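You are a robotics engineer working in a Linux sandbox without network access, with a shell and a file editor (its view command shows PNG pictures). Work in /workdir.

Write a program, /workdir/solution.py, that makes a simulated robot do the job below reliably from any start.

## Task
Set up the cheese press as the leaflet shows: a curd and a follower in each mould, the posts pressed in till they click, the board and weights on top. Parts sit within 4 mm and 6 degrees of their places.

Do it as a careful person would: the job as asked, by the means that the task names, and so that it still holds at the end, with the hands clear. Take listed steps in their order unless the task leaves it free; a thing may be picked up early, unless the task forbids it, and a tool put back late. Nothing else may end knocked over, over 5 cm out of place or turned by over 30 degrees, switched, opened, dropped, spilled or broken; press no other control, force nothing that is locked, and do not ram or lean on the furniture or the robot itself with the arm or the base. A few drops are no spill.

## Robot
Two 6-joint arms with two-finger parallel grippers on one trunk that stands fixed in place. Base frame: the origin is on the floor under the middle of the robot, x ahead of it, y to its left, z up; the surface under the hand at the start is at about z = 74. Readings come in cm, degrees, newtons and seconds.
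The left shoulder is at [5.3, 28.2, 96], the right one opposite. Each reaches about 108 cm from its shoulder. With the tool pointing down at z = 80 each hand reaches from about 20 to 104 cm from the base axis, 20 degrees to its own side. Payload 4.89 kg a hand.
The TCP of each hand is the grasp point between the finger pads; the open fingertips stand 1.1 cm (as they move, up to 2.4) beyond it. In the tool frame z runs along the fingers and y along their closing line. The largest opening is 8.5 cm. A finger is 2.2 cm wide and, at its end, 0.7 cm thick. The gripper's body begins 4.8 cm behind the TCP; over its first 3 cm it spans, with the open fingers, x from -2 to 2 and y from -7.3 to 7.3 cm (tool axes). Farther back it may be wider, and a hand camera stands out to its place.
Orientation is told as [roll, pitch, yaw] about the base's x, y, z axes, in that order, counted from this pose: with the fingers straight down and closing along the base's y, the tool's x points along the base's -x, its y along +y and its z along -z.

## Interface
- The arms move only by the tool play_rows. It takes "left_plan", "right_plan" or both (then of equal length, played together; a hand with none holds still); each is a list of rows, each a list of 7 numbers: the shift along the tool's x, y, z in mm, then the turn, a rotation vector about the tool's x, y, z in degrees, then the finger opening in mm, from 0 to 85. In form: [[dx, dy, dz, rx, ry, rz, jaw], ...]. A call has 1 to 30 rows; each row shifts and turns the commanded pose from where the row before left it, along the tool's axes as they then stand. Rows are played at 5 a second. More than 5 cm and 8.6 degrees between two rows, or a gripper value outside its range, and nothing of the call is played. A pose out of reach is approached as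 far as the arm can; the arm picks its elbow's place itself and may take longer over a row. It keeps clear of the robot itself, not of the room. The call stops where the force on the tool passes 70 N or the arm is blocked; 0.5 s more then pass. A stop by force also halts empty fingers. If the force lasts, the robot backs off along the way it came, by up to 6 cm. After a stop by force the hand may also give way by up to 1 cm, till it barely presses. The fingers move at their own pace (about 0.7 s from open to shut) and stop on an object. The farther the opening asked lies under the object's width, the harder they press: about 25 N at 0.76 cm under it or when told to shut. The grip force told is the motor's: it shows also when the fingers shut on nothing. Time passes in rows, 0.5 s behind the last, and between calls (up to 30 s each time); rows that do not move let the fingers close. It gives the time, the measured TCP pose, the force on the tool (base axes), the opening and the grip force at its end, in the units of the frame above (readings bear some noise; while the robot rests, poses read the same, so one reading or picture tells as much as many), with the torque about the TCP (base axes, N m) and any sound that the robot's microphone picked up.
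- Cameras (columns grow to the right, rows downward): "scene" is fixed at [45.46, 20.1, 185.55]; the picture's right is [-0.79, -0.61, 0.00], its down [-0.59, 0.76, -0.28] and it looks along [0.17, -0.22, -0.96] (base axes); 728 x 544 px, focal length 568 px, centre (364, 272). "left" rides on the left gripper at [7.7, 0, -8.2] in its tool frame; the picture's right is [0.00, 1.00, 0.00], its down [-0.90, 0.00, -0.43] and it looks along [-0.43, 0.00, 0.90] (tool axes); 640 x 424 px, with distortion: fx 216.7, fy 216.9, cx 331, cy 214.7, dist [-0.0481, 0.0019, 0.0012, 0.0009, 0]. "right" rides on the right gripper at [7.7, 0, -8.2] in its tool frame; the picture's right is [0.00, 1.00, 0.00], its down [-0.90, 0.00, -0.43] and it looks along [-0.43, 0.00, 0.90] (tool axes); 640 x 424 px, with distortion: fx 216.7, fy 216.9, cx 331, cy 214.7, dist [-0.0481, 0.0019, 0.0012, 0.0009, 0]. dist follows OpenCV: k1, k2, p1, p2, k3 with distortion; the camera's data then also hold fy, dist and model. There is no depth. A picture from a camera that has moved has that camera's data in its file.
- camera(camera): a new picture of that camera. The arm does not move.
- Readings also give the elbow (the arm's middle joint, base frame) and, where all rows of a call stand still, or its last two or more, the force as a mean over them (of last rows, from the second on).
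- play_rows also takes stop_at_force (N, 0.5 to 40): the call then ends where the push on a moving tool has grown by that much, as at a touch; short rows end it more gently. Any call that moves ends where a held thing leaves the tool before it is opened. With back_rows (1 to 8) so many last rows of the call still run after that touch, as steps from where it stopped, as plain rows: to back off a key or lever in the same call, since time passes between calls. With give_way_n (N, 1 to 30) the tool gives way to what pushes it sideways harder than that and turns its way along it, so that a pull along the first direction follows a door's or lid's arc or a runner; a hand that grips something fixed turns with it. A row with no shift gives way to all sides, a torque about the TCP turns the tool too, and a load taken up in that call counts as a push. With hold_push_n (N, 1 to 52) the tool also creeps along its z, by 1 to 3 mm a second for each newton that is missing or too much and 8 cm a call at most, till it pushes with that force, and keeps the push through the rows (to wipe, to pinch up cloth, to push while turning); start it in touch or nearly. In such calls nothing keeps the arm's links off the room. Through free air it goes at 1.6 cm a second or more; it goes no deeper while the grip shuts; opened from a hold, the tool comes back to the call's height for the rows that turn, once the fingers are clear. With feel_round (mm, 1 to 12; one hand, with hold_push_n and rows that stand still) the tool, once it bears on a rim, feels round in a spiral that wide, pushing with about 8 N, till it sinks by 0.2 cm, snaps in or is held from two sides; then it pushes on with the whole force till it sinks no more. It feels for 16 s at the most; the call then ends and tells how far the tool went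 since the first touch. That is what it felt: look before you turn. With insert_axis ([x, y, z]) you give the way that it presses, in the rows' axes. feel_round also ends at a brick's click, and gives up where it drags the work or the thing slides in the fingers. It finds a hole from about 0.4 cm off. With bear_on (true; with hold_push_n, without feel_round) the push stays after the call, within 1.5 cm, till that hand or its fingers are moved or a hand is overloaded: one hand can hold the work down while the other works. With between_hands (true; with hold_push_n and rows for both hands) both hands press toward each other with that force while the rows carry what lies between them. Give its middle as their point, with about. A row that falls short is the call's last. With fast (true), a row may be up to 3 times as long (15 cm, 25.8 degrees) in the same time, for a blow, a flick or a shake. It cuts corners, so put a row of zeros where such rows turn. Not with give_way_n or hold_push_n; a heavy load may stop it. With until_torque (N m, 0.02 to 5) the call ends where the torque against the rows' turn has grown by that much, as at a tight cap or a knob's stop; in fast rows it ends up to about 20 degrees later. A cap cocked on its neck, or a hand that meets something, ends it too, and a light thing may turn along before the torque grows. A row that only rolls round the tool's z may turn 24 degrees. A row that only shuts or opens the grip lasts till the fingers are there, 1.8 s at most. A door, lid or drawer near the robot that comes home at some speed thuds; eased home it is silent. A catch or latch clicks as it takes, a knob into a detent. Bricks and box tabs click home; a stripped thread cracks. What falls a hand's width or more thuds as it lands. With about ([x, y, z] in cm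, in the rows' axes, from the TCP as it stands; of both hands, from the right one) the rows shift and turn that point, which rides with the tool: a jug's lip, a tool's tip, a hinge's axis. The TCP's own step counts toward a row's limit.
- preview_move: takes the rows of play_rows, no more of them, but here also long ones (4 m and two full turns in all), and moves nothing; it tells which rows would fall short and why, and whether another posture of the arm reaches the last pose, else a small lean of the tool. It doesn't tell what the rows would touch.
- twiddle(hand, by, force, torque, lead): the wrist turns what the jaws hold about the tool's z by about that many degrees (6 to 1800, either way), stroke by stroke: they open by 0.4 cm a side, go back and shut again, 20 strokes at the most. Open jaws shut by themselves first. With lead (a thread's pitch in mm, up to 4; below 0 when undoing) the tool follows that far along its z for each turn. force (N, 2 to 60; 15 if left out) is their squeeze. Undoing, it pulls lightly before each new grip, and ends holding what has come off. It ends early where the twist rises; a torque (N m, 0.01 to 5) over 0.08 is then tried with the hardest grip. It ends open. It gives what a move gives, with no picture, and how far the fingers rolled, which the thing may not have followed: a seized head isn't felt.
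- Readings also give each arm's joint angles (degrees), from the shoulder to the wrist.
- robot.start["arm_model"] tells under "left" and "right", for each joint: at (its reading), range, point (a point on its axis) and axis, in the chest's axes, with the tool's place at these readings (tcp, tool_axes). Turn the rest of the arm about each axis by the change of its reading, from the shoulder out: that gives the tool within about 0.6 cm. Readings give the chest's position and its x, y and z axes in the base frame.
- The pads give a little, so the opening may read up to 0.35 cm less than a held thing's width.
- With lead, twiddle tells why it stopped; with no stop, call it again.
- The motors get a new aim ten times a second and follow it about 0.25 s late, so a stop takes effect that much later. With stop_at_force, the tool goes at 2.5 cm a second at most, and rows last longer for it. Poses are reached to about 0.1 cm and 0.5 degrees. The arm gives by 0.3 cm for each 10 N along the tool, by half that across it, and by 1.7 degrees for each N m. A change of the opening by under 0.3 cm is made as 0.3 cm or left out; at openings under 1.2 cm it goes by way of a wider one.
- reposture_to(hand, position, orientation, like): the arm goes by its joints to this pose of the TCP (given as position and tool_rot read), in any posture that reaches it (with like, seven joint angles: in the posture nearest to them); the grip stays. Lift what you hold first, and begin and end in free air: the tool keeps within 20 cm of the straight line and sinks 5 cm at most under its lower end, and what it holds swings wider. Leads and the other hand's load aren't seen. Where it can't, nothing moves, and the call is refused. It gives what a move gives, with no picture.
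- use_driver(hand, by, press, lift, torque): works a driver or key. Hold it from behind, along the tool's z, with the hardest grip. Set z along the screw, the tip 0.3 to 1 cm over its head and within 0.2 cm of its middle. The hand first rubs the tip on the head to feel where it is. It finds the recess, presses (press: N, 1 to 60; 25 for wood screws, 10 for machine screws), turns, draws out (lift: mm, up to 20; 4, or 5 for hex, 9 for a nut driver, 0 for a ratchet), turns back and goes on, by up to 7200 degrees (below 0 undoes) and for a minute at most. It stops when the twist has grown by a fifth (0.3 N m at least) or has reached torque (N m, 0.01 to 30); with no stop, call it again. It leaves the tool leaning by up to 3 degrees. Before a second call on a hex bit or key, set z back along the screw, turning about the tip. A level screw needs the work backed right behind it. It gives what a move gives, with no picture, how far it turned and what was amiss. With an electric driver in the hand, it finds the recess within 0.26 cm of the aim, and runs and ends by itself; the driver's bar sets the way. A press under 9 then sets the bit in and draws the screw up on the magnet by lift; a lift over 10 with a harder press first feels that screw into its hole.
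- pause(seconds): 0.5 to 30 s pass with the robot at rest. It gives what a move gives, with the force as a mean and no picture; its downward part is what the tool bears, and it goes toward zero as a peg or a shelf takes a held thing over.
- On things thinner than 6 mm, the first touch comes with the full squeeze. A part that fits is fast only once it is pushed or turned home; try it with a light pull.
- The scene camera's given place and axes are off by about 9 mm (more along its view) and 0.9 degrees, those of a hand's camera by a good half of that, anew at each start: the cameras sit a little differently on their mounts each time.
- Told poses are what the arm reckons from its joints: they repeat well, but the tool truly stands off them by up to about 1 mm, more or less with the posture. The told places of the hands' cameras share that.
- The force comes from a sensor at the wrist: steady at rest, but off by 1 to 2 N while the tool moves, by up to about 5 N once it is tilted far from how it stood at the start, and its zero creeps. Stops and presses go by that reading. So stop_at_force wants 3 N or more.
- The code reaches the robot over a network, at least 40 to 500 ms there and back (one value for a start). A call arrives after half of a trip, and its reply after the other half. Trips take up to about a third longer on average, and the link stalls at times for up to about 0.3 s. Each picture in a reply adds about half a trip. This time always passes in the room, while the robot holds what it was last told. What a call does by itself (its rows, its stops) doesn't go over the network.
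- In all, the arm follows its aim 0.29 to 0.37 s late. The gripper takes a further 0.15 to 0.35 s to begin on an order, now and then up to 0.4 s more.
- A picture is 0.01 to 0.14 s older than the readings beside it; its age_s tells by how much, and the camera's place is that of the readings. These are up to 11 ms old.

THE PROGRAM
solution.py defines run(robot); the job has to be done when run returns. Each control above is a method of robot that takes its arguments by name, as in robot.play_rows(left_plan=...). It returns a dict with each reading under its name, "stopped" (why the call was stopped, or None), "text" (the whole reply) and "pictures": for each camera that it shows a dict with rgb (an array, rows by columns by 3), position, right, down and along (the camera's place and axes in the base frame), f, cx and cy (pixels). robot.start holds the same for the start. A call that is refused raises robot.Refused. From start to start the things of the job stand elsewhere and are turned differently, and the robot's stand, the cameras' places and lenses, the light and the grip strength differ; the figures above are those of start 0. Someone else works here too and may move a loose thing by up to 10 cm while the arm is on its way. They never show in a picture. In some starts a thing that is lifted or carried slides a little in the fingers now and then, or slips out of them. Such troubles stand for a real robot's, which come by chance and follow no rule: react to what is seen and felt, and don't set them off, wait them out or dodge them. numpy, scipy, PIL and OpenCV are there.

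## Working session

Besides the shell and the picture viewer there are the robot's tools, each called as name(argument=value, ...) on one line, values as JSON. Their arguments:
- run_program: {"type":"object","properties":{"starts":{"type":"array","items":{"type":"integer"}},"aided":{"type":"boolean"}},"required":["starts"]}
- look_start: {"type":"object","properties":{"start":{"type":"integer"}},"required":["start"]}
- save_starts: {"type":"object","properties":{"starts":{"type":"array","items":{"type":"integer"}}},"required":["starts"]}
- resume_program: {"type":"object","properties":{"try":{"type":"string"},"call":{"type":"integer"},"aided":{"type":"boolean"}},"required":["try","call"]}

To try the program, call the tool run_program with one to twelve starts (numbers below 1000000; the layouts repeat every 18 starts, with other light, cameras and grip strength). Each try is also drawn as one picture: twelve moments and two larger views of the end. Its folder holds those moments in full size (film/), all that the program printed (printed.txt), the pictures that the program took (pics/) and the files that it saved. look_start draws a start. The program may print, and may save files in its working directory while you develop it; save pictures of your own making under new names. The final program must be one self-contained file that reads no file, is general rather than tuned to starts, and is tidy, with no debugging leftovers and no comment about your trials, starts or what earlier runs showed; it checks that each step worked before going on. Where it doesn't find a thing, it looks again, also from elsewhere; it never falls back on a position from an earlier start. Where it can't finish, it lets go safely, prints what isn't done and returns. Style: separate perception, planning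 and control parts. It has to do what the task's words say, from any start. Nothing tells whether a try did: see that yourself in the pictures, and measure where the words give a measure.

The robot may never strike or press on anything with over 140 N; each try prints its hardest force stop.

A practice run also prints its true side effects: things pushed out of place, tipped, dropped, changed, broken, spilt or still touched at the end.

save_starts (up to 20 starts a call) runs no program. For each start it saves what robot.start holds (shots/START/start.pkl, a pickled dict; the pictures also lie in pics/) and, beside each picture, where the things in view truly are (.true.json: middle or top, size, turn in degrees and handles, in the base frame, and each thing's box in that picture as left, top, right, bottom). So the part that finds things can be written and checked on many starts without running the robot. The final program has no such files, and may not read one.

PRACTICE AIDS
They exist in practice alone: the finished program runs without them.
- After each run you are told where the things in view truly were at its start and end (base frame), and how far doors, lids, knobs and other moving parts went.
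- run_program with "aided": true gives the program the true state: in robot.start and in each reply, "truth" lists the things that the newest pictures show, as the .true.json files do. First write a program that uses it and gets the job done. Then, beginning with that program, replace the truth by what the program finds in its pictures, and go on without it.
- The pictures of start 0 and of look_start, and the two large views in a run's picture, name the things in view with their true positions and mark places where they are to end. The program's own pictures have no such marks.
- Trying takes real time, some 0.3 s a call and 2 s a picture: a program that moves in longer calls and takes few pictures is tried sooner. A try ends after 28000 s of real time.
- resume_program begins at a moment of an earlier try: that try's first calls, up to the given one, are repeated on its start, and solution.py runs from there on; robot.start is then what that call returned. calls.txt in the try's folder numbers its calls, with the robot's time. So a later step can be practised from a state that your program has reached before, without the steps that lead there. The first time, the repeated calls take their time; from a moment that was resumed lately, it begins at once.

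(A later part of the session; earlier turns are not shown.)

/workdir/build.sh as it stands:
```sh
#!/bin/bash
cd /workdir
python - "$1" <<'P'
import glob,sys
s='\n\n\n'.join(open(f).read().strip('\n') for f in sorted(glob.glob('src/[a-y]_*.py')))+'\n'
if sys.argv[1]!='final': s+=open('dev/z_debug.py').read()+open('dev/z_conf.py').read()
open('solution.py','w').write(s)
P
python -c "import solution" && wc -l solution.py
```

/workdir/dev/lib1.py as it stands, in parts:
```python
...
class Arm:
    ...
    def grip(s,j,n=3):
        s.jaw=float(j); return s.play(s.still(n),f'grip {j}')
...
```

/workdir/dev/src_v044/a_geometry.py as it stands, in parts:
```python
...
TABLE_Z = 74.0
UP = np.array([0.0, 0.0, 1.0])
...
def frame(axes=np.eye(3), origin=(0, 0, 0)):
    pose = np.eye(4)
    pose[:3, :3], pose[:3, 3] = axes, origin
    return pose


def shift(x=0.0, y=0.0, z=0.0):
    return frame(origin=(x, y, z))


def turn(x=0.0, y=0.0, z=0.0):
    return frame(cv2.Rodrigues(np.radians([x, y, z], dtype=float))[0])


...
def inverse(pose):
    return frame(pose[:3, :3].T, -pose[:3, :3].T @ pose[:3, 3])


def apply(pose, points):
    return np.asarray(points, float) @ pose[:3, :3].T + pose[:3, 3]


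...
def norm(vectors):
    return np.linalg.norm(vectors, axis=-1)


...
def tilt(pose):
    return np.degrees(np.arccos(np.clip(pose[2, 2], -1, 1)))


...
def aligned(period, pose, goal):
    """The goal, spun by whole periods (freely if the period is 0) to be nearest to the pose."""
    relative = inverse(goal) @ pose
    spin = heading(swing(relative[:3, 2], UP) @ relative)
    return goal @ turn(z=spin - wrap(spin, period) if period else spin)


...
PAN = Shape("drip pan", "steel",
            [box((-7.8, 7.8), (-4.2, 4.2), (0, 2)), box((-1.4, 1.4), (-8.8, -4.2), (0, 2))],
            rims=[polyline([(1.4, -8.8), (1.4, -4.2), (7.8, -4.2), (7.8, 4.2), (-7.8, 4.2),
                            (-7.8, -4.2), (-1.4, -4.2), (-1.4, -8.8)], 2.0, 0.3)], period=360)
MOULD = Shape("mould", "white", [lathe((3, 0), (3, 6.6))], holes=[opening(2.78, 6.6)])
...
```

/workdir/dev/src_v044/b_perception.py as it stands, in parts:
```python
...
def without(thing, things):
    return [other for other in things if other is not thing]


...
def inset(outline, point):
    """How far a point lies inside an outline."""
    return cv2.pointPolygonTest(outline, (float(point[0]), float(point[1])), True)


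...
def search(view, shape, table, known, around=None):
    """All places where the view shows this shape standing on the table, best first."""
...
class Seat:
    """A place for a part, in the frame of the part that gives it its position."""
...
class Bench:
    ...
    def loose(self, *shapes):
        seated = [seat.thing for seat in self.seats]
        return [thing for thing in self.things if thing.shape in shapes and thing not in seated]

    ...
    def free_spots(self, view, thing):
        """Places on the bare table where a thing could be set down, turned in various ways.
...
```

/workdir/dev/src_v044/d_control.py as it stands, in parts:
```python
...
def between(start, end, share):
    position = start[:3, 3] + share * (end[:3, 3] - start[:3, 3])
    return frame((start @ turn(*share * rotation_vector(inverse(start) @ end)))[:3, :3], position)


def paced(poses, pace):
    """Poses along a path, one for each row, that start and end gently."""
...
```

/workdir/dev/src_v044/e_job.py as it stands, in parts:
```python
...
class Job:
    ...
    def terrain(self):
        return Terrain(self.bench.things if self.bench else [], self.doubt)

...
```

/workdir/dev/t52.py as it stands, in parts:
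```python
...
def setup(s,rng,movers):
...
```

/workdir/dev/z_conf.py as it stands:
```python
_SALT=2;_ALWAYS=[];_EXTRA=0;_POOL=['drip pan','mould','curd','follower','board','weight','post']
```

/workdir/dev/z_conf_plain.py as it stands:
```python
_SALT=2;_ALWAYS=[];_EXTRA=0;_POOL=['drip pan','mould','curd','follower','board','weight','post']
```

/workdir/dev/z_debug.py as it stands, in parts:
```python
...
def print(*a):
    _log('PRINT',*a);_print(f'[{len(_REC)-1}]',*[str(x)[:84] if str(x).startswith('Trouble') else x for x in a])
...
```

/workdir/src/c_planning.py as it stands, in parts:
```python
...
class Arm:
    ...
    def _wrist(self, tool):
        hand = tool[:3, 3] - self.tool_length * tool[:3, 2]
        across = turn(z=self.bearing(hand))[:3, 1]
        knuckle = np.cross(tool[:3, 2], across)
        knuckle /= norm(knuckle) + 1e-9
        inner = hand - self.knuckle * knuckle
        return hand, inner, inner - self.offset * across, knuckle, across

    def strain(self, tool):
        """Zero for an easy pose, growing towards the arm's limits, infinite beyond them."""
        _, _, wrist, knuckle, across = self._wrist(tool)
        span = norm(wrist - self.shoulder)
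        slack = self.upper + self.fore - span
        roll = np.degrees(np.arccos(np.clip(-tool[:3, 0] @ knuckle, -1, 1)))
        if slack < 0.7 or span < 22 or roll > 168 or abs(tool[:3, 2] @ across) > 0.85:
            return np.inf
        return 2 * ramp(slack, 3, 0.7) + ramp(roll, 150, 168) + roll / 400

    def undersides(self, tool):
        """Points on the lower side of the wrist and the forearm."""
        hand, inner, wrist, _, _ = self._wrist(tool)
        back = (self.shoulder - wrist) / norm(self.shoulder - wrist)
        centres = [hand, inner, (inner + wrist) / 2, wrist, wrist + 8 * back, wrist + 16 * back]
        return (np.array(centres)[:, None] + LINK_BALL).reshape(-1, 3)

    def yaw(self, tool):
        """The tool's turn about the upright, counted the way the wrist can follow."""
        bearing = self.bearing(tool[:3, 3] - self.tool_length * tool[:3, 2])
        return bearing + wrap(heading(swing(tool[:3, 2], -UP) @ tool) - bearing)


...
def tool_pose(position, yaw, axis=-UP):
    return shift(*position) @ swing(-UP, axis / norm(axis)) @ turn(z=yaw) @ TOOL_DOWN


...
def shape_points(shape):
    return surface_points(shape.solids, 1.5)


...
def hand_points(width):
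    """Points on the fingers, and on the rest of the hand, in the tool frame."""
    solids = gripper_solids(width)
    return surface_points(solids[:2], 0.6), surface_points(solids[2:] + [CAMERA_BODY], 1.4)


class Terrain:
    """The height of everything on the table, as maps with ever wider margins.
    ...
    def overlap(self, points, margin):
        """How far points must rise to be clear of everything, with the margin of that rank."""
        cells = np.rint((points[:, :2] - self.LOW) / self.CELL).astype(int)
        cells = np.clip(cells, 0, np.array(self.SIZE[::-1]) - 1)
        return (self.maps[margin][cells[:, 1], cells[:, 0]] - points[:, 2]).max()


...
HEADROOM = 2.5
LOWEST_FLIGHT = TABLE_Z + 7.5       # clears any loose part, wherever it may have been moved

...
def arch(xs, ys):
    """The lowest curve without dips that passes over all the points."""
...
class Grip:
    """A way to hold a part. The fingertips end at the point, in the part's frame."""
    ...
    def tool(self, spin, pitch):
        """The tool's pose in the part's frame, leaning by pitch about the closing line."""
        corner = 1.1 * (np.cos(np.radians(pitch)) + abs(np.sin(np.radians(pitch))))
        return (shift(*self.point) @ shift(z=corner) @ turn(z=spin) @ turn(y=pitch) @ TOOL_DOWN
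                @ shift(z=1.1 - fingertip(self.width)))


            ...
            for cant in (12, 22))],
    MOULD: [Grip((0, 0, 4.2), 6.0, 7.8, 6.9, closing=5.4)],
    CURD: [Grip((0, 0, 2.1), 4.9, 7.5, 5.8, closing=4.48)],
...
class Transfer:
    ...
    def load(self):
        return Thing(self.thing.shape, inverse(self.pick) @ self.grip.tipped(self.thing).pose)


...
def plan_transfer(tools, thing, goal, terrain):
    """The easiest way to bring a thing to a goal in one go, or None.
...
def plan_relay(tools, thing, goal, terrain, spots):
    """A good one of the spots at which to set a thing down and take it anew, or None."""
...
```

```bash
cd /workdir && cat > dev/t66.py <<'E'
exec(open('/workdir/dev/t52.py').read().split("\nif __name__")[0])
def paths(arm,terrain,start,goal,width,load,lowest,room,bends,margin=3):
    hp=np.vstack([*hand_points(width),hand_points(0.0)[0]]);lp=apply(load.pose,shape_points(load.shape))
    way,yaws=goal[:3,3]-start[:3,3],(arm.yaw(start),arm.yaw(goal));aside=np.cross(UP,way)/(norm(way[:2])+1e-9)
    for bend in bends:
        count=3+int(max(norm(way)+2*abs(bend),abs(yaws[1]-yaws[0])/4)/1.5);sh=np.linspace(0,1,count)
        P=[tool_pose(start[:3,3]+s*way+bend*np.sin(np.pi*s)*aside,yaws[0]+s*(yaws[1]-yaws[0]),start[:3,2]+s*(goal[:3,2]-start[:3,2])) for s in sh]
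        L=[max(0,terrain.overlap(np.vstack([apply(p,hp),arm.undersides(p)]),3)+2.5,terrain.overlap(apply(p,lp),margin)+room,TABLE_Z+lowest-apply(p,lp)[:,2].min()) for p in P]
        A=arch(sh,L);P=[shift(z=l)@p for l,p in zip(A,P)]
        if all(arm.strain(p)<np.inf for p in P):yield A.mean()+abs(bend)/12,bend,[[start,P[0]],P]
def risk(b,ter,legs,load,tipx,tipy):
    P=[p@load.pose for leg in legs if not np.allclose(leg[0],leg[-1],atol=.002) for p in paced(leg,3.0)]
    h=np.array([-ter.overlap(p[None,:3,3],0) for p in P]);ins=np.array([inset(b.table,p[:3,3]) for p in P])
    t=np.interp(h,tipx,tipy);return h.mean(),t.mean(),np.mean(np.where(ins<1,1,t*.5*np.exp(-(ins-4)/18)))
V={'now':(7.5,2.5,(0,)),'ramp':(0,2.5,(0,)),'ramp1.5':(0,1.5,(0,)),'bend':(0,2.5,(0,6,-6,12,-12)),'bend1.5':(0,1.5,(0,6,-6,12,-12)),'bend1.5m2':(0,1.5,(0,3,-3,6,-6,12,-12),2)}
R={}
for s in range(1000,1018):
    v,b,_=setup(s,np.random.default_rng(s),[None])
    for seat in b.seats[:7]:
        parts=b.loose(seat.shape);ter={p:Terrain(without(p,b.things)) for p in parts}
        plans=[] if seat.shape is PAN else list(filter(None,(plan_transfer(tools,p,seat.pose,t) for p,t in ter.items())))
        p=parts[0]
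        if plans:
            pl=min(plans,key=lambda p:p.cost);p=pl.thing
            for n,a in V.items():
                o=list(paths(pl.arm,ter[p],shift(z=2)@pl.pick,shift(z=seat.entry+1.5)@aligned(0,pl.place@pl.load.pose,seat.pose)@inverse(pl.load.pose),pl.grip.width,pl.load,*a))
                if not o:continue
                legs=min(o,key=lambda x:x[0])[2]
                for nm,tx,ty in ([('mould',(2,3,5,7.5),(.02,.2,.75,1)),('mould deep',(2,4.5,7.5),(.02,.05,1))] if seat.shape is MOULD else [(seat.shape.name,(3,8,12),(.05,.5,.8))]):
                    R.setdefault((nm,n),[]).append(risk(b,ter[p],legs,pl.load,tx,ty))
        p.pose=seat.pose;seat.thing=p
for k in sorted(R,key=lambda k:k[0]):print(k,len(R[k]),np.round(np.mean(R[k],0),3).tolist())
E
timeout 570 python3 dev/t66.py
```

```text
('curd', 'now') 36 [7.141, 0.42, 0.108]
('curd', 'ramp') 36 [5.869, 0.314, 0.069]
('curd', 'ramp1.5') 36 [5.271, 0.288, 0.063]
('curd', 'bend') 36 [5.837, 0.311, 0.072]
('curd', 'bend1.5') 36 [5.279, 0.286, 0.065]
('curd', 'bend1.5m2') 36 [5.073, 0.27, 0.061]
('follower', 'now') 36 [7.739, 0.461, 0.094]
('follower', 'ramp') 36 [6.342, 0.348, 0.063]
('follower', 'ramp1.5') 36 [5.742, 0.32, 0.058]
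('follower', 'bend') 36 [6.373, 0.35, 0.069]
('follower', 'bend1.5') 36 [5.78, 0.321, 0.062]
('follower', 'bend1.5m2') 36 [5.558, 0.305, 0.06]
('mould', 'now') 36 [6.582, 0.767, 0.154]
('mould', 'ramp') 36 [5.548, 0.626, 0.116]
('mould', 'ramp1.5') 36 [4.863, 0.564, 0.104]
('mould', 'bend') 36 [5.474, 0.623, 0.12]
('mould', 'bend1.5') 36 [4.769, 0.553, 0.106]
('mould', 'bend1.5m2') 36 [3.947, 0.425, 0.08]
('mould deep', 'now') 36 [6.582, 0.674, 0.136]
('mould deep', 'ramp') 36 [5.548, 0.47, 0.086]
('mould deep', 'ramp1.5') 36 [4.863, 0.383, 0.07]
('mould deep', 'bend') 36 [5.474, 0.454, 0.087]
('mould deep', 'bend1.5') 36 [4.769, 0.36, 0.069]
('mould deep', 'bend1.5m2') 36 [3.947, 0.212, 0.04]
```

```bash
cd /workdir && python3 - <<'E'
import glob,re,numpy as np
n=0
for f in sorted(glob.glob('runs/0[2-4]*/log.txt')):
    last=None
    for l in open(f):
        if 'locate_held' not in l:continue
        m=re.search(r'aim (.*?) m([\d.]+).* shift \[(.*?)\] rot \[(.*?)\]',l)
        if not m:continue
        s,r=np.array(m[3].split(),float),np.array(m[4].split(),float);n+=1
        if np.linalg.norm(s)>.55 or np.linalg.norm(r)>6:print(f[5:-8],m[1],m[2],s,r)
print(n)
E
grep -n "lift_needed\|plan_path\|\.strain(" src/*.py
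```

```text
021_start15 drip pan 0.46 [-0.3  -0.02  1.66] [0.01 0.08 0.04]
021_start6 post 0.93 [ 0.29 -0.15 -1.04] [ 0.73 -6.06 -0.08]
022_start104 curd 0.93 [0.25 0.04 1.23] [0.1  0.09 0.  ]
022_start105 drip pan 0.73 [ 0.02 -0.    1.89] [-0.1   0.    0.13]
022_start105 board 0.95 [-0.03  0.07  0.78] [-0.08 -0.04 -0.64]
022_start107 drip pan 0.78 [0.02 0.03 1.11] [-0.16  0.36 -0.01]
022_start107 board 0.81 [-0.05  0.01  0.69] [-0.43 -0.01 -1.11]
030_start217 mould 0.90 [-0.03  0.05  0.6 ] [-0.14 -0.43 -0.  ]
030_start343 mould 0.85 [-0.08 -0.15  1.61] [ 0.06 -0.13 -0.  ]
030_start386 drip pan 0.97 [-0.07 -0.04  1.05] [-0.34  0.07  0.36]
036_start214 drip pan 0.93 [-0.   -0.05  0.56] [-0.19 -0.33 -0.05]
036_start406 drip pan 0.98 [ 0.01 -0.06  0.84] [ 0.19  0.38 -0.05]
040_start1022 drip pan 0.85 [-0.1  -0.06 -1.18] [-0.23 -9.88 -0.09]
040_start1022 mould 0.83 [ 0.34 -0.06  1.99] [ 0.06 -0.26  0.  ]
1857
src/c_planning.py:114:    cost = arm.strain(tool) + arm.strain(shift(z=4) @ tool)
src/c_planning.py:129:def lift_needed(arm, terrain, tool, points):
src/c_planning.py:135:def plan_path(arm, terrain, start, goal, width, load=None):
src/c_planning.py:153:        lifts = [lift_needed(arm, terrain, pose, points) for pose in poses]
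src/c_planning.py:155:        if all(arm.strain(pose) < np.inf for pose in poses[0 if lifts[0] else 1:]):
src/c_planning.py:295:            if plan_path(option.arm, terrain, option.pick, option.place, option.grip.width,
src/c_planning.py:411:        tool = shift(z=lift_needed(arm, terrain, tool, np.vstack(hand_points(8.5)))) @ tool
src/c_planning.py:412:        if arm.strain(tool) < 1.8:
src/e_job.py:41:        path = plan_path(hand.arm, self.terrain(), hand.pose, goal, width, hand.load)
```

```bash
cd /workdir && python3 - <<'E'
def sub(p,a,b):
    s=open(p).read();assert s.count(a)==1,(p,a,s.count(a));open(p,'w').write(s.replace(a,b))
p='src/c_planning.py'
sub(p,'''    def strain(self, tool):
        """Zero for an easy pose, growing towards the arm's limits, infinite beyond them."""
        _, _, wrist, knuckle, across = self._wrist(tool)
        span = norm(wrist - self.shoulder)
        slack = self.upper + self.fore - span
        roll = np.degrees(np.arccos(np.clip(-tool[:3, 0] @ knuckle, -1, 1)))
        if slack < 0.7 or span < 22 or roll > 168 or abs(tool[:3, 2] @ across) > 0.85:
            return np.inf
''','''    def strain(self, tool, reserve=True):
        """Zero for an easy pose, growing towards the arm's limits, infinite beyond them."""
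        _, _, wrist, knuckle, across = self._wrist(tool)
        span = norm(wrist - self.shoulder)
        slack = self.upper + self.fore - span
        roll = np.degrees(np.arccos(np.clip(-tool[:3, 0] @ knuckle, -1, 1)))
        if (slack < (0.7 if reserve else 0.1) or roll > (168 if reserve else 171)
                or span < 22 or abs(tool[:3, 2] @ across) > 0.85):
            return np.inf
''')
sub(p,'''def lift_needed(arm, terrain, tool, points):
    """How far a pose must be raised to move about freely with these points of the tool frame."""
    points = np.vstack([apply(tool, points), arm.undersides(tool)])
    return max(0.0, terrain.overlap(points, 3) + HEADROOM, LOWEST_FLIGHT - points[:, 2].min())


def plan_path(arm, terrain, start, goal, width, load=None):
    """Up from one pose and across to above another, over all that stands between.

    load is a Thing with its pose in the tool frame. Gives two lists of poses, or None.
    """
    points = [*hand_points(width), hand_points(0.0)[0]]
    if load is not None:
        points.append(apply(load.pose, shape_points(load.shape)))
    points = np.vstack(points)
''','''def lift_needed(arm, terrain, tool, points, load=None):
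    """How far a pose must be raised to move about freely with these points of the tool frame.

    A load goes no higher than it must, so that it doesn't fall far and roll off the table.
    """
    points = np.vstack([apply(tool, points), arm.undersides(tool)])
    lift = max(0.0, terrain.overlap(points, 3) + HEADROOM)
    if load is None:
        return max(lift, LOWEST_FLIGHT - points[:, 2].min())
    surface = apply(tool @ load.pose, shape_points(load.shape))
    return max(lift, terrain.overlap(surface, 2 if load.shape is MOULD else 3) + HEADROOM)


def plan_path(arm, terrain, start, goal, width, load=None, reserve=True):
    """Up from one pose and across to above another, over all that stands between.

    load is a Thing with its pose in the tool frame. Gives two lists of poses, or None.
    """
    points = np.vstack([*hand_points(width), hand_points(0.0)[0]])
''')
sub(p,'lift_needed(arm, terrain, pose, points) for','lift_needed(arm, terrain, pose, points, load) for')
sub(p,'all(arm.strain(pose) < np.inf for','all(arm.strain(pose, reserve) < np.inf for')
sub(p,'''    MOULD: [Grip((0, 0, 4.2), 6.0, 7.8, 6.9, closing=5.4)],''','''    MOULD: [Grip((0, 0, height), 6.0, 7.8, 6.9, closing=5.4, cost=cost)
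            for height, cost in ((2.3, 0), (4.2, 1.5))],''')
p='src/e_job.py'
sub(p,'''        path = plan_path(hand.arm, self.terrain(), hand.pose, goal, width, hand.load)
''','''        trip = hand.arm, self.terrain(), hand.pose, goal, width, hand.load
        path = plan_path(*trip) or plan_path(*trip, reserve=False)
''')
E
grep -n "def gripper_solids" -A22 src/a_geometry.py; grep -n "def fingertip" -A4 src/a_geometry.py; grep -n "def colour_share" -A18 src/b_perception.py
cat > dev/t67.py <<'E'
exec(open('/workdir/dev/t52.py').read().split("\nif __name__")[0])
import sys
if sys.argv[1]=='high':
    _l=lift_needed
    def lift_needed(arm,t,tool,pts,load=None):
        return _l(arm,t,tool,pts if load is None else np.vstack([pts,apply(load.pose,shape_points(load.shape))]))
n=np.zeros(3,int)
for seed in range(14):
    rng=np.random.default_rng(seed);v,b,_=setup(1004,rng,[None]);seat=b.seats[0];p=b.loose(PAN)[0];ter=Terrain(without(p,b.things))
    pl=plan_transfer(tools,p,seat.pose,ter)
    if not pl:print('relay',end=' ');continue
    m=np.zeros(3,int)
    for k in range(8):
        pick=pl.pick@shift(*rng.normal(0,.07,3))@turn(*rng.normal(0,.3,3));q=replace(pl,pick=pick);load=q.load
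        goal=shift(z=seat.entry+1.5)@aligned(360,q.place@load.pose,seat.pose)@inverse(load.pose)
        trip=pl.arm,ter,shift(z=2)@pick@turn(*rng.normal(0,.2,3)),goal,.3,load
        a=plan_path(*trip);m+=[1,not a,not(a or plan_path(*trip,reserve=False))]
    n+=m;print(f'{pl.cost:.0f}/w{pl.grip.width}/L{180-tilt(pl.pick):.0f}',m,end=' ',flush=True)
print('\n',sys.argv[1],n)
E
(timeout 550 python3 dev/t67.py high > /tmp/a.txt 2>&1 & timeout 550 python3 dev/t67.py low > /tmp/b.txt 2>&1; wait); cat /tmp/a.txt /tmp/b.txt
```

```text
211:def gripper_solids(width):
212-    """The fingers, their links and the palm as convex pieces in the tool frame."""
213-    tip, inner = fingertip(width), width / 2
214-    finger = np.vstack([box((-1.1, 1.1), (inner, inner + 0.75), (tip,)),
215-                        box((-1.1, 1.1), (inner, inner + 1.5), (tip - 3.0, tip - 3.9))])
216-    links = np.vstack([box((-1.4, 1.4), (inner + 0.1, inner + 1.6), (tip - 3.9,)),
217-                       box((-1.9, 1.9), (inner + 0.1, inner + 3.1), (tip - 4.6, tip - 5.6)),
218-                       box((-1.9, 1.9), (0.6, 6.6), (-7.8,))])
219-    palm = np.vstack([box((-2, 2), (-2, 2), (-4.8,)), lathe((3.8, -7.8), (3.8, -15))])
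220-    return [finger, finger * [1, -1, 1], links, links * [1, -1, 1], palm]
221-
222-
223-@lru_cache(maxsize=None)
224-def gripper_shape(width):
225-    return Shape("gripper", "iron", gripper_solids(width))
226-
227-
228-CAMERA_BODY = box((3.5, 10.5), (-2.5, 2.5), (-12.5, -7.0))
229-CAMERA_EYE = np.array([7.7, 0.0, -8.2])
230-
231-
206:def fingertip(width):
207-    """How far the fingertips stand beyond the TCP at this opening."""
208-    return np.sqrt(32.66 - (width / 2 - 0.58) ** 2) - 3.28
209-
210-
353:def colour_share(view, thing, others, colour=None):
354-    """The share of a thing that shows in its own or the given colour; None if mostly hidden."""
355-    points = apply(thing.pose, inner_points(thing.shape))
356-    seen = view.sees(points, without(thing, others))
357-    if seen.mean() < 0.4:
358-        return None
359-    cue = view.cue(colour or thing.shape.colour)
360-    return float(sample(cue, view.project(points[seen])[None]).mean())
361-
362-
363-class Chart:
364-    """A view redrawn as a map of a level plane."""
365-    CELL = 0.3
366-
367-    def __init__(self, view, low, high, z):
368-        self.view, self.low, self.z = view, np.asarray(low, float), z
369-        xs, ys = (np.arange(a, b, self.CELL) for a, b in zip(low, high))
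370-        self.points = np.stack(np.meshgrid(xs, ys, [z]), axis=-1)[:, :, 0]
371-        self.pixels = view.project(self.points)
relay relay relay relay relay relay relay relay relay relay relay relay relay relay 
 high [0 0 0]
relay relay relay relay relay relay relay relay relay relay relay relay relay relay 
 low [0 0 0]
```

```bash
cd /workdir && python3 - <<'E'
def sub(p,a,b):
    s=open(p).read();assert s.count(a)==1,(p,a,s.count(a));open(p,'w').write(s.replace(a,b))
p='src/c_planning.py'
sub(p,'''    return max(lift, terrain.overlap(surface, 2 if load.shape is MOULD else 3) + HEADROOM)
''','''    margin = 2 if load.shape is MOULD else 3        # the moulds stand close together
    return max(lift, terrain.overlap(surface, margin) + HEADROOM)
''')
sub(p,'# clears any loose part, wherever it may have been moved','# an empty hand clears any part, wherever it has been moved')
sub(p,'''infinite beyond them."""
        _, _, wrist''','''infinite beyond them.

        Plans keep a reserve, which is there to be used up in carrying them out.
        """
        _, _, wrist''')
sub('dev/t67.py',"    if not pl:print('relay',end=' ');continue\n","""    if not pl:
        seat=Seat(PAN,plan_relay(tools,p,seat.pose,ter,b.free_spots(v,p)));pl=plan_transfer(tools,p,seat.pose,ter)
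""")
E
(timeout 550 python3 dev/t67.py high > /tmp/a.txt 2>&1 & timeout 550 python3 dev/t67.py low > /tmp/b.txt 2>&1; wait); cat /tmp/a.txt /tmp/b.txt
```

```text
5/w0.28/L10 [8 1 0] 5/w0.28/L10 [8 1 0] 5/w0.28/L10 [8 0 0] 7/w0.28/L30 [8 4 0] 5/w0.28/L10 [8 0 0] 6/w0.28/L30 [8 0 0] 8/w0.28/L30 [8 0 0] 5/w0.28/L10 [8 4 0] 6/w0.28/L30 [8 0 0] 5/w0.28/L10 [8 0 0] 5/w0.28/L10 [8 0 0] 5/w0.28/L10 [8 0 0] 5/w0.28/L10 [8 0 0] 7/w0.28/L30 [8 1 0] 
 high [112  11   0]
5/w0.28/L10 [8 0 0] 5/w0.28/L10 [8 0 0] 5/w0.28/L10 [8 0 0] 7/w0.28/L30 [8 0 0] 5/w0.28/L10 [8 0 0] 6/w0.28/L30 [8 0 0] 6/w0.28/L10 [8 0 0] 5/w0.28/L10 [8 0 0] 6/w0.28/L30 [8 0 0] 5/w0.28/L10 [8 0 0] 5/w0.28/L10 [8 0 0] 5/w0.28/L10 [8 0 0] 5/w0.28/L10 [8 0 0] 7/w0.28/L30 [8 0 0] 
 low [112   0   0]
```

```bash
cd /workdir && echo "_SALT=5;_ALWAYS=['mould'];_EXTRA=1;_POOL=['curd','follower','mould']" > dev/z_conf.py && ./build.sh
```

```text
2298 solution.py
```

run_program(starts=[3020,3021,3012,3007,3008,3013,3014,3005], aided=true)

```text
start 3020: the program ran to its end; ended at 951 s after 502 calls; force stops 0; side effects: none; picture: runs/047_start3020/film.png
truly, at the start (base frame, cm): cheese press base middle [90.9, -11.4, 75.8], turned -83.0 degrees; drip pan middle [103.2, -49.1, 75.0], turned 80.0 degrees; cheese mould middle [76.7, -8.0, 77.3], turned 107.0 degrees; curd round middle [79.4, -44.0, 76.0], turned -103.0 degrees; follower middle [91.5, -31.1, 76.9], turned 56.0 degrees; cheese mould middle [67.2, -50.2, 77.3], turned -103.0 degrees; curd round middle [68.6, -30.1, 76.8], turned 96.0 degrees; follower middle [89.8, -56.2, 76.9], turned 86.0 degrees; pressing board middle [78.2, 17.2, 76.4], turned -95.0 degrees; iron weight middle [65.4, 6.9, 75.3], turned 71.0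 degrees; iron weight middle [64.0, -2.0, 75.3], turned -23.0 degrees; iron weight middle [66.6, -13.7, 75.3], turned -35.0 degrees; press post middle [90.5, 26.1, 83.1], turned -86.0 degrees; press post middle [90.9, 21.1, 83.1], turned -86.0 degrees; press post middle [91.2, 16.1, 83.1], turned -86.0 degrees; press post middle [91.6, 11.1, 83.1], turned -86.0 degrees
truly, at the end (base frame, cm): cheese press base middle [90.9, -11.5, 75.8], turned -83.0 degrees; drip pan middle [88.7, -11.9, 78.0], turned -83.0 degrees; cheese mould middle [90.6, -7.8, 80.7], turned -50.0 degrees; follower middle [90.6, -7.8, 84.7], turned 103.0 degrees; pressing board middle [90.9, -11.5, 90.0], turned -83.0 degrees; iron weight middle [90.9, -11.5, 90.3], turned 92.0 degrees; iron weight middle [90.3, -5.4, 90.3], turned 0.0 degrees; iron weight middle [91.6, -17.5, 90.3], turned 15.0 degrees; press post middle [94.2, -1.2, 83.6], turned -74.0 degrees; press post middle [87.6, -21.7, 83.6], turned -96.0 degrees; press post middle [85.3, -2.3, 83.6], turned -96.0 degrees; press post middle [96.6, -20.7, 83.6], turned -124.0 degrees
{'mould': [None, 0.33, 0.85]}
[112] Trouble: a move was TEST DROP row 7/22.
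[156] Trouble: a move was TEST DROP row 14/17.
[446] Trouble: a move was stopped in row 6 (right hand): the held thing left the tool; the
[502] The cheese press is set up.
calls 503 pics 126 cpu 70 snaps 4

start 3021: the program ran to its end; ended at 860 s after 470 calls; force stops 0; side effects: none; picture: runs/047_start3021/film.png
truly, at the start (base frame, cm): cheese press base middle [83.6, 4.1, 75.8], turned 3.0 degrees; drip pan middle [84.8, -26.6, 75.0], turned 177.0 degrees; cheese mould middle [67.5, -42.2, 77.3], turned 10.0 degrees; curd round middle [67.1, -9.9, 76.8], turned -140.0 degrees; follower middle [83.5, -39.2, 76.9], turned -120.0 degrees; cheese mould middle [98.7, -11.1, 77.3], turned -35.0 degrees; curd round middle [67.1, -33.6, 76.0], turned -67.0 degrees; follower middle [83.0, -8.9, 76.9], turned -143.0 degrees; pressing board middle [78.2, 27.7, 76.4], turned -94.0 degrees; iron weight middle [63.7, -0.5, 75.3], turned -134.0 degrees; iron weight middle [95.8, 46.5, 75.3], turned 8.0 degrees; iron weight middle [59.4, 9.0, 75.3], turned 142.0 degrees; press post middle [93.3, 31.3, 83.1], turned -95.0 degrees; press post middle [92.8, 26.4, 83.1], turned -95.0 degrees; press post middle [92.4, 21.4, 83.1], turned -95.0 degrees; press post middle [91.9, 16.4, 83.1], turned -95.0 degrees
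truly, at the end (base frame, cm): cheese press base middle [83.7, 4.1, 75.8], turned 3.0 degrees; drip pan middle [83.8, 1.8, 78.0], turned 3.0 degrees; cheese mould middle [87.5, 4.1, 80.7], turned 45.0 degrees; follower middle [87.4, 4.1, 84.7], turned -119.0 degrees; cheese mould middle [79.8, 3.9, 80.7], turned 180.0 degrees; follower middle [79.8, 4.0, 84.7], turned -164.0 degrees; pressing board middle [83.7, 4.1, 90.0], turned -177.0 degrees; iron weight middle [83.7, 4.1, 90.3], turned -130.0 degrees; iron weight middle [89.8, 4.4, 90.3], turned -2.0 degrees; iron weight middle [77.7, 3.8, 90.3], turned 165.0 degrees; press post middle [74.1, -1.0, 83.6], turned -72.0 degrees; press post middle [73.6, 8.0, 83.6], turned -96.0 degrees; press post middle [93.2, 9.2, 83.6], turned -134.0 degrees; press post middle [93.7, 0.2, 83.6], turned -161.0 degrees
{'mould': [0.38, None, 0.6]}
[68] Trouble: a move was TEST DROP row 8/22.
[133] Trouble: a move was TEST DROP row 9/15.
[470] The cheese press is set up.
calls 471 pics 117 cpu 61 snaps 4

start 3012: the program ran to its end; ended at 876 s after 461 calls; force stops 0; side effects: none; picture: runs/047_start3012/film.png
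truly, at the start (base frame, cm): cheese press base middle [81.2, 3.9, 75.8], turned -96.0 degrees; drip pan middle [98.6, -21.2, 75.0], turned -82.0 degrees; cheese mould middle [95.4, -5.2, 77.3], turned 92.0 degrees; curd round middle [68.0, -28.2, 76.0], turned 165.0 degrees; follower middle [81.2, -39.4, 76.9], turned 165.0 degrees; cheese mould middle [85.6, -24.7, 77.3], turned 65.0 degrees; curd round middle [71.8, -36.7, 76.0], turned 84.0 degrees; follower middle [90.9, -36.7, 76.9], turned -175.0 degrees; pressing board middle [79.6, 41.4, 76.4], turned -90.0 degrees; iron weight middle [65.2, 28.2, 75.3], turned -4.0 degrees; iron weight middle [64.9, 0.2, 75.3], turned -21.0 degrees; iron weight middle [66.0, 18.9, 75.3], turned 151.0 degrees; press post middle [93.2, 42.9, 83.1], turned -86.0 degrees; press post middle [93.5, 37.9, 83.1], turned -86.0 degrees; press post middle [93.9, 32.9, 83.1], turned -86.0 degrees; press post middle [94.2, 28.0, 83.1], turned -86.0 degrees
truly, at the end (base frame, cm): cheese press base middle [81.2, 3.9, 75.8], turned -96.0 degrees; drip pan middle [79.0, 4.1, 78.0], turned -96.0 degrees; cheese mould middle [81.6, 7.6, 80.7], turned 145.0 degrees; follower middle [81.0, 0.1, 84.7], turned 173.0 degrees; cheese mould middle [80.9, 0.0, 80.7], turned 133.0 degrees; follower middle [81.6, 7.6, 84.7], turned -174.0 degrees; pressing board middle [81.2, 3.8, 90.0], turned -96.0 degrees; iron weight middle [80.5, -2.2, 90.3], turned -7.0 degrees; iron weight middle [81.2, 3.9, 90.3], turned -42.0 degrees; iron weight middle [81.7, 9.8, 90.3], turned 101.0 degrees; press post middle [86.6, 13.2, 83.6], turned -78.0 degrees; press post middle [77.7, 14.1, 83.6], turned -76.0 degrees; press post middle [75.7, -5.4, 83.6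], turned -94.0 degrees; press post middle [84.7, -6.3, 83.6], turned -155.0 degrees
{'mould': [0.54, 0.54]}
[67] Trouble: a move was TEST DROP row 8/16.
[121] Trouble: the mould has slipped out of the fingers.
[461] The cheese press is set up.
calls 462 pics 114 cpu 70 snaps 4

start 3007: the program ran to its end; ended at 1040 s after 540 calls; force stops 0; side effects: none; picture: runs/047_start3007/film.png
truly, at the start (base frame, cm): cheese press base middle [73.4, -2.4, 75.8], turned 84.0 degrees; drip pan middle [93.8, -23.3, 75.0], turned -174.0 degrees; cheese mould middle [53.8, -3.0, 77.3], turned -128.0 degrees; curd round middle [53.3, -11.8, 76.8], turned 84.0 degrees; follower middle [56.1, -33.6, 76.9], turned -43.0 degrees; cheese mould middle [70.1, -25.7, 77.3], turned -69.0 degrees; curd round middle [59.1, -46.3, 76.0], turned 154.0 degrees; follower middle [77.4, -37.0, 76.9], turned -143.0 degrees; pressing board middle [71.2, 34.1, 76.4], turned -94.0 degrees; iron weight middle [55.8, 47.5, 75.3], turned 37.0 degrees; iron weight middle [53.1, 30.2, 75.3], turned 40.0 degrees; iron weight middle [58.1, 11.4, 75.3], turned -79.0 degrees; press post middle [83.6, 44.0, 83.1], turned -88.0 degrees; press post middle [83.8, 39.0, 83.1], turned -88.0 degrees; press post middle [83.9, 34.0, 83.1], turned -88.0 degrees; press post middle [84.1, 29.0, 83.1], turned -88.0 degrees
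truly, at the end (base frame, cm): cheese press base middle [73.4, -2.4, 75.8], turned 84.0 degrees; drip pan middle [75.7, -2.6, 78.0], turned 85.0 degrees; cheese mould middle [73.8, 1.5, 80.7], turned 52.0 degrees; cheese mould middle [73.2, -6.2, 80.7], turned 1.0 degrees; follower middle [73.1, -6.2, 84.7], turned -136.0 degrees; pressing board middle [73.4, -2.5, 90.0], turned -95.0 degrees; iron weight middle [74.0, 3.6, 90.3], turned -60.0 degrees; iron weight middle [72.8, -8.5, 90.3], turned 78.0 degrees; iron weight middle [73.3, -2.4, 90.3], turned -85.0 degrees; press post middle [77.0, -12.6, 83.6], turned -86.0 degrees; press post middle [68.0, -11.7, 83.6], turned -104.0 degrees; press post middle [69.9, 7.8, 83.6], turned -50.0 degrees; press post middle [78.9, 6.9, 83.6], turned -48.0 degrees
{'mould': [0.59, 0.35]}
[122] Trouble: a move was TEST DROP row 7/12.
[174] Trouble: a move was TEST DROP row 7/21.
[540] The cheese press is set up.
calls 541 pics 143 cpu 82 snaps 4

start 3008: the program ran to its end; ended at 921 s after 506 calls; force stops 0; side effects: none; picture: runs/047_start3008/film.png
truly, at the start (base frame, cm): cheese press base middle [66.5, -10.0, 75.8], turned -87.0 degrees; drip pan middle [70.5, -35.7, 75.0], turned 112.0 degrees; cheese mould middle [56.7, -33.0, 77.3], turned -84.0 degrees; curd round middle [46.4, -9.3, 76.0], turned -121.0 degrees; follower middle [52.2, -43.2, 76.9], turned 178.0 degrees; cheese mould middle [57.5, -53.0, 77.3], turned -123.0 degrees; curd round middle [49.3, -17.5, 76.0], turned 125.0 degrees; follower middle [75.1, -54.6, 76.9], turned 37.0 degrees; pressing board middle [56.5, 20.3, 76.4], turned -93.0 degrees; iron weight middle [43.7, 25.6, 75.3], turned 152.0 degrees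; iron weight middle [39.3, 4.2, 75.3], turned -93.0 degrees; iron weight middle [44.0, 16.5, 75.3], turned -73.0 degrees; press post middle [72.7, 23.1, 83.1], turned -101.0 degrees; press post middle [71.8, 18.1, 83.1], turned -101.0 degrees; press post middle [70.8, 13.2, 83.1], turned -101.0 degrees; press post middle [69.9, 8.3, 83.1], turned -101.0 degrees
truly, at the end (base frame, cm): cheese press base middle [66.5, -10.0, 75.8], turned -87.0 degrees; drip pan middle [64.3, -10.1, 78.0], turned -87.0 degrees; cheese mould middle [66.8, -13.8, 80.7], turned -75.0 degrees; follower middle [66.8, -13.8, 84.7], turned -177.0 degrees; cheese mould middle [66.3, -6.1, 80.7], turned -49.0 degrees; follower middle [66.3, -6.1, 84.7], turned 43.0 degrees; pressing board middle [66.4, -10.1, 90.0], turned -87.0 degrees; iron weight middle [66.8, -16.0, 90.3], turned 142.0 degrees; iron weight middle [66.4, -10.1, 90.3], turned -105.0 degrees; iron weight middle [66.1, -4.0, 90.3], turned -130.0 degrees; press post middle [61.5, -0.5, 83.6], turned -103.0 degrees; press post middle [62.5, -20.1, 83.6], turned -71.0 degrees; press post middle [71.5, -19.6, 83.6], turned -147.0 degrees; press post middle [70.5, 0.0, 83.6], turned -104.0 degrees
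{'mould': [0.79], 'curd': [0.24]}
[54] Trouble: the mould is not where it was seen.
[104] Trouble: a move was TEST DROP row 10/13.
[189] Trouble: a move was TEST DROP row 3/13.
[506] The cheese press is set up.
calls 507 pics 130 cpu 73 snaps 4

start 3013: the program ran to its end; ended at 880 s after 487 calls; force stops 0; side effects: none; picture: runs/047_start3013/film.png
truly, at the start (base frame, cm): cheese press base middle [64.4, -0.1, 75.8], turned 174.0 degrees; drip pan middle [72.5, -27.8, 75.0], turned -76.0 degrees; cheese mould middle [56.5, -20.0, 77.3], turned -22.0 degrees; curd round middle [44.2, -27.4, 76.8], turned 95.0 degrees; follower middle [50.6, -44.6, 76.9], turned -108.0 degrees; cheese mould middle [67.1, -43.6, 77.3], turned -18.0 degrees; curd round middle [44.4, -9.4, 76.0], turned -142.0 degrees; follower middle [58.8, -30.1, 76.9], turned -172.0 degrees; pressing board middle [63.5, 22.0, 76.4], turned -87.0 degrees; iron weight middle [44.4, 45.9, 75.3], turned -99.0 degrees; iron weight middle [44.0, 36.4, 75.3], turned 94.0 degrees; iron weight middle [46.7, 21.2, 75.3], turned 132.0 degrees; press post middle [76.0, 30.0, 83.1], turned -91.0 degrees; press post middle [76.0, 25.0, 83.1], turned -91.0 degrees; press post middle [75.9, 20.0, 83.1], turned -91.0 degrees; press post middle [75.8, 15.0, 83.1], turned -91.0 degrees
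truly, at the end (base frame, cm): cheese press base middle [64.4, -0.1, 75.8], turned 174.0 degrees; drip pan middle [64.7, 2.3, 78.0], turned 174.0 degrees; cheese mould middle [68.3, -0.4, 80.7], turned 169.0 degrees; follower middle [60.7, 0.4, 84.7], turned -110.0 degrees; cheese mould middle [60.7, 0.5, 80.7], turned -11.0 degrees; follower middle [68.3, -0.3, 84.7], turned -162.0 degrees; pressing board middle [64.5, -0.1, 90.0], turned -6.0 degrees; iron weight middle [58.5, 0.6, 90.3], turned -109.0 degrees; iron weight middle [70.5, -0.7, 90.3], turned 86.0 degrees; iron weight middle [64.5, 0.0, 90.3], turned 120.0 degrees; press post middle [54.2, -3.5, 83.6], turned -97.0 degrees; press post middle [55.2, 5.5, 83.6], turned -66.0 degrees; press post middle [73.7, -5.6, 83.6], turned -69.0 degrees; press post middle [74.7, 3.3, 83.6], turned -49.0 degrees
{'mould': [0.58], 'follower': [None, 0.55]}
[71] Trouble: a move was TEST DROP row 6/12.
[229] Trouble: a move was TEST DROP row 11/20.
[487] The cheese press is set up.
calls 488 pics 126 cpu 58 snaps 4

start 3014: the program ran to its end; ended at 950 s after 501 calls; force stops 0; side effects: none; picture: runs/047_start3014/film.png
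truly, at the start (base frame, cm): cheese press base middle [68.8, -6.2, 75.8], turned 69.0 degrees; drip pan middle [86.1, -32.3, 75.0], turned -77.0 degrees; cheese mould middle [67.8, -26.3, 77.3], turned -65.0 degrees; curd round middle [49.3, -19.7, 76.8], turned 42.0 degrees; follower middle [59.2, -45.0, 76.9], turned 4.0 degrees; cheese mould middle [69.9, -37.9, 77.3], turned -124.0 degrees; curd round middle [64.1, -54.9, 76.0], turned -137.0 degrees; follower middle [51.3, -40.3, 76.9], turned -88.0 degrees; pressing board middle [60.9, 24.8, 76.4], turned -90.0 degrees; iron weight middle [49.3, 14.3, 75.3], turned -110.0 degrees; iron weight middle [61.8, 46.4, 75.3], turned 28.0 degrees; iron weight middle [52.0, -8.9, 75.3], turned 139.0 degrees; press post middle [80.0, 32.1, 83.1], turned -108.0 degrees; press post middle [78.4, 27.3, 83.1], turned -108.0 degrees; press post middle [76.9, 22.6, 83.1], turned -108.0 degrees; press post middle [75.3, 17.8, 83.1], turned -108.0 degrees
truly, at the end (base frame, cm): cheese press base middle [68.8, -6.2, 75.8], turned 69.0 degrees; drip pan middle [70.9, -7.0, 78.0], turned 69.0 degrees; cheese mould middle [70.3, -2.7, 80.7], turned -86.0 degrees; follower middle [67.5, -9.7, 84.7], turned 16.0 degrees; cheese mould middle [67.5, -9.7, 80.7], turned -61.0 degrees; pressing board middle [68.8, -6.2, 90.0], turned -111.0 degrees; iron weight middle [66.7, -11.9, 90.3], turned -86.0 degrees; iron weight middle [71.0, -0.6, 90.3], turned 82.0 degrees; iron weight middle [68.8, -6.2, 90.3], turned 148.0 degrees; press post middle [76.5, 1.4, 83.6], turned 169.0 degrees; press post middle [68.1, 4.6, 83.6], turned 173.0 degrees; press post middle [61.1, -13.7, 83.6], turned -126.0 degrees; press post middle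 [69.6, -17.0, 83.6], turned -65.0 degrees
{'mould': [0.57], 'curd': [None, 0.68]}
[67] Trouble: a move was TEST DROP row 7/13.
[94] Trouble: a mould is nowhere to be seen.
[211] Trouble: a move was TEST DROP row 13/20.
[501] The cheese press is set up.
calls 502 pics 125 cpu 81 snaps 4

start 3005: the program ran to its end; ended at 1042 s after 514 calls; force stops 0; side effects: none; picture: runs/047_start3005/film.png
truly, at the start (base frame, cm): cheese press base middle [71.2, -10.2, 75.8], turned -85.0 degrees; drip pan middle [77.6, -49.0, 75.0], turned 128.0 degrees; cheese mould middle [63.1, -30.1, 77.3], turned -102.0 degrees; curd round middle [51.2, -4.8, 76.0], turned -81.0 degrees; follower middle [51.4, -46.5, 76.9], turned -42.0 degrees; cheese mould middle [60.5, -44.6, 77.3], turned -85.0 degrees; curd round middle [48.3, -36.2, 76.8], turned 5.0 degrees; follower middle [57.2, -57.4, 76.9], turned 103.0 degrees; pressing board middle [63.5, 17.0, 76.4], turned -90.0 degrees; iron weight middle [70.8, 35.2, 75.3], turned 119.0 degrees; iron weight middle [51.0, 20.7, 75.3], turned 99.0 degrees; iron weight middle [54.0, -15.7, 75.3], turned 139.0 degrees; press post middle [75.8, 26.3, 83.1], turned -89.0 degrees; press post middle [75.9, 21.3, 83.1], turned -89.0 degrees; press post middle [76.0, 16.3, 83.1], turned -89.0 degrees; press post middle [76.1, 11.3, 83.1], turned -89.0 degrees
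truly, at the end (base frame, cm): cheese press base middle [71.2, -10.2, 75.8], turned -85.0 degrees; drip pan middle [69.0, -10.4, 78.0], turned -85.0 degrees; cheese mould middle [71.0, -6.3, 80.7], turned -18.0 degrees; follower middle [71.8, -13.9, 84.7], turned -38.0 degrees; cheese mould middle [71.7, -13.9, 80.7], turned -87.0 degrees; follower middle [71.0, -6.3, 84.7], turned 114.0 degrees; pressing board middle [71.2, -10.2, 90.0], turned -85.0 degrees; iron weight middle [71.7, -16.3, 90.3], turned 110.0 degrees; iron weight middle [70.7, -4.2, 90.3], turned 48.0 degrees; iron weight middle [71.1, -10.2, 90.3], turned 138.0 degrees; press post middle [67.5, -20.4, 83.6], turned -84.0 degrees; press post middle [65.9, -0.8, 83.6], turned -114.0 degrees; press post middle [74.9, -0.1, 83.6], turned -54.0 degrees; press post middle [76.5, -19.6, 83.6], turned -130.0 degrees
{'mould': [0.11, None, 0.45]}
[67] Trouble: a move was TEST DROP row 1/11.
[131] Trouble: a move was TEST DROP row 7/16.
[222] Trouble: a move was stopped in row 7 (right hand): the held thing left the tool; the
[514] The cheese press is set up.
calls 515 pics 130 cpu 89 snaps 4
```

```bash
cd /workdir && cp dev/z_conf_plain.py dev/z_conf.py && cat build.sh && ./build.sh final && awk 'length>100' solution.py | wc -l && wc solution.py && md5sum solution.py && python -c "import solution" && cp solution.py dev/solution_v048.py && rm -rf dev/src_v048 && cp -r src dev/src_v048 && diff dev/solution_v044.py solution.py
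```

```text
#!/bin/bash
cd /workdir
python - "$1" <<'P'
import glob,sys
s='\n\n\n'.join(open(f).read().strip('\n') for f in sorted(glob.glob('src/[a-y]_*.py')))+'\n'
if sys.argv[1]!='final': s+=open('dev/z_debug.py').read()+open('dev/z_conf.py').read()
open('solution.py','w').write(s)
P
python -c "import solution" && wc -l solution.py
2209 solution.py
0
  2209  12758 105450 solution.py
a25dacd4c4b8b1f9b0ccb90db399a094  solution.py
1265,1266c1265,1269
<     def strain(self, tool):
<         """Zero for an easy pose, growing towards the arm's limits, infinite beyond them."""
---
>     def strain(self, tool, reserve=True):
>         """Zero for an easy pose, growing towards the arm's limits, infinite beyond them.
> 
>         Plans keep a reserve, which is there to be used up in carrying them out.
>         """
1271c1274,1275
<         if slack < 0.7 or span < 22 or roll > 168 or abs(tool[:3, 2] @ across) > 0.85:
---
>         if (slack < (0.7 if reserve else 0.1) or roll > (168 if reserve else 171)
>                 or span < 22 or abs(tool[:3, 2] @ across) > 0.85):
1354c1358
< LOWEST_FLIGHT = TABLE_Z + 7.5       # clears any loose part, wherever it may have been moved
---
> LOWEST_FLIGHT = TABLE_Z + 7.5       # an empty hand clears any part, wherever it has been moved
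1357,1358c1361,1365
< def lift_needed(arm, terrain, tool, points):
<     """How far a pose must be raised to move about freely with these points of the tool frame."""
---
> def lift_needed(arm, terrain, tool, points, load=None):
>     """How far a pose must be raised to move about freely with these points of the tool frame.
> 
>     A load goes no higher than it must, so that it doesn't fall far and roll off the table.
>     """
1360c1367,1372
<     return max(0.0, terrain.overlap(points, 3) + HEADROOM, LOWEST_FLIGHT - points[:, 2].min())
---
>     lift = max(0.0, terrain.overlap(points, 3) + HEADROOM)
>     if load is None:
>         return max(lift, LOWEST_FLIGHT - points[:, 2].min())
>     surface = apply(tool @ load.pose, shape_points(load.shape))
>     margin = 2 if load.shape is MOULD else 3        # the moulds stand close together
>     return max(lift, terrain.overlap(surface, margin) + HEADROOM)
1363c1375
< def plan_path(arm, terrain, start, goal, width, load=None):
---
> def plan_path(arm, terrain, start, goal, width, load=None, reserve=True):
1368,1371c1380
<     points = [*hand_points(width), hand_points(0.0)[0]]
<     if load is not None:
<         points.append(apply(load.pose, shape_points(load.shape)))
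<     points = np.vstack(points)
---
>     points = np.vstack([*hand_points(width), hand_points(0.0)[0]])
1381c1390
<         lifts = [lift_needed(arm, terrain, pose, points) for pose in poses]
---
>         lifts = [lift_needed(arm, terrain, pose, points, load) for pose in poses]
1383c1392
<         if all(arm.strain(pose) < np.inf for pose in poses[0 if lifts[0] else 1:]):
---
>         if all(arm.strain(pose, reserve) < np.inf for pose in poses[0 if lifts[0] else 1:]):
1427c1436,1437
<     MOULD: [Grip((0, 0, 4.2), 6.0, 7.8, 6.9, closing=5.4)],
---
>     MOULD: [Grip((0, 0, height), 6.0, 7.8, 6.9, closing=5.4, cost=cost)
>             for height, cost in ((2.3, 0), (4.2, 1.5))],
1847c1857,1858
<         path = plan_path(hand.arm, self.terrain(), hand.pose, goal, width, hand.load)
---
>         trip = hand.arm, self.terrain(), hand.pose, goal, width, hand.load
>         path = plan_path(*trip) or plan_path(*trip, reserve=False)
```

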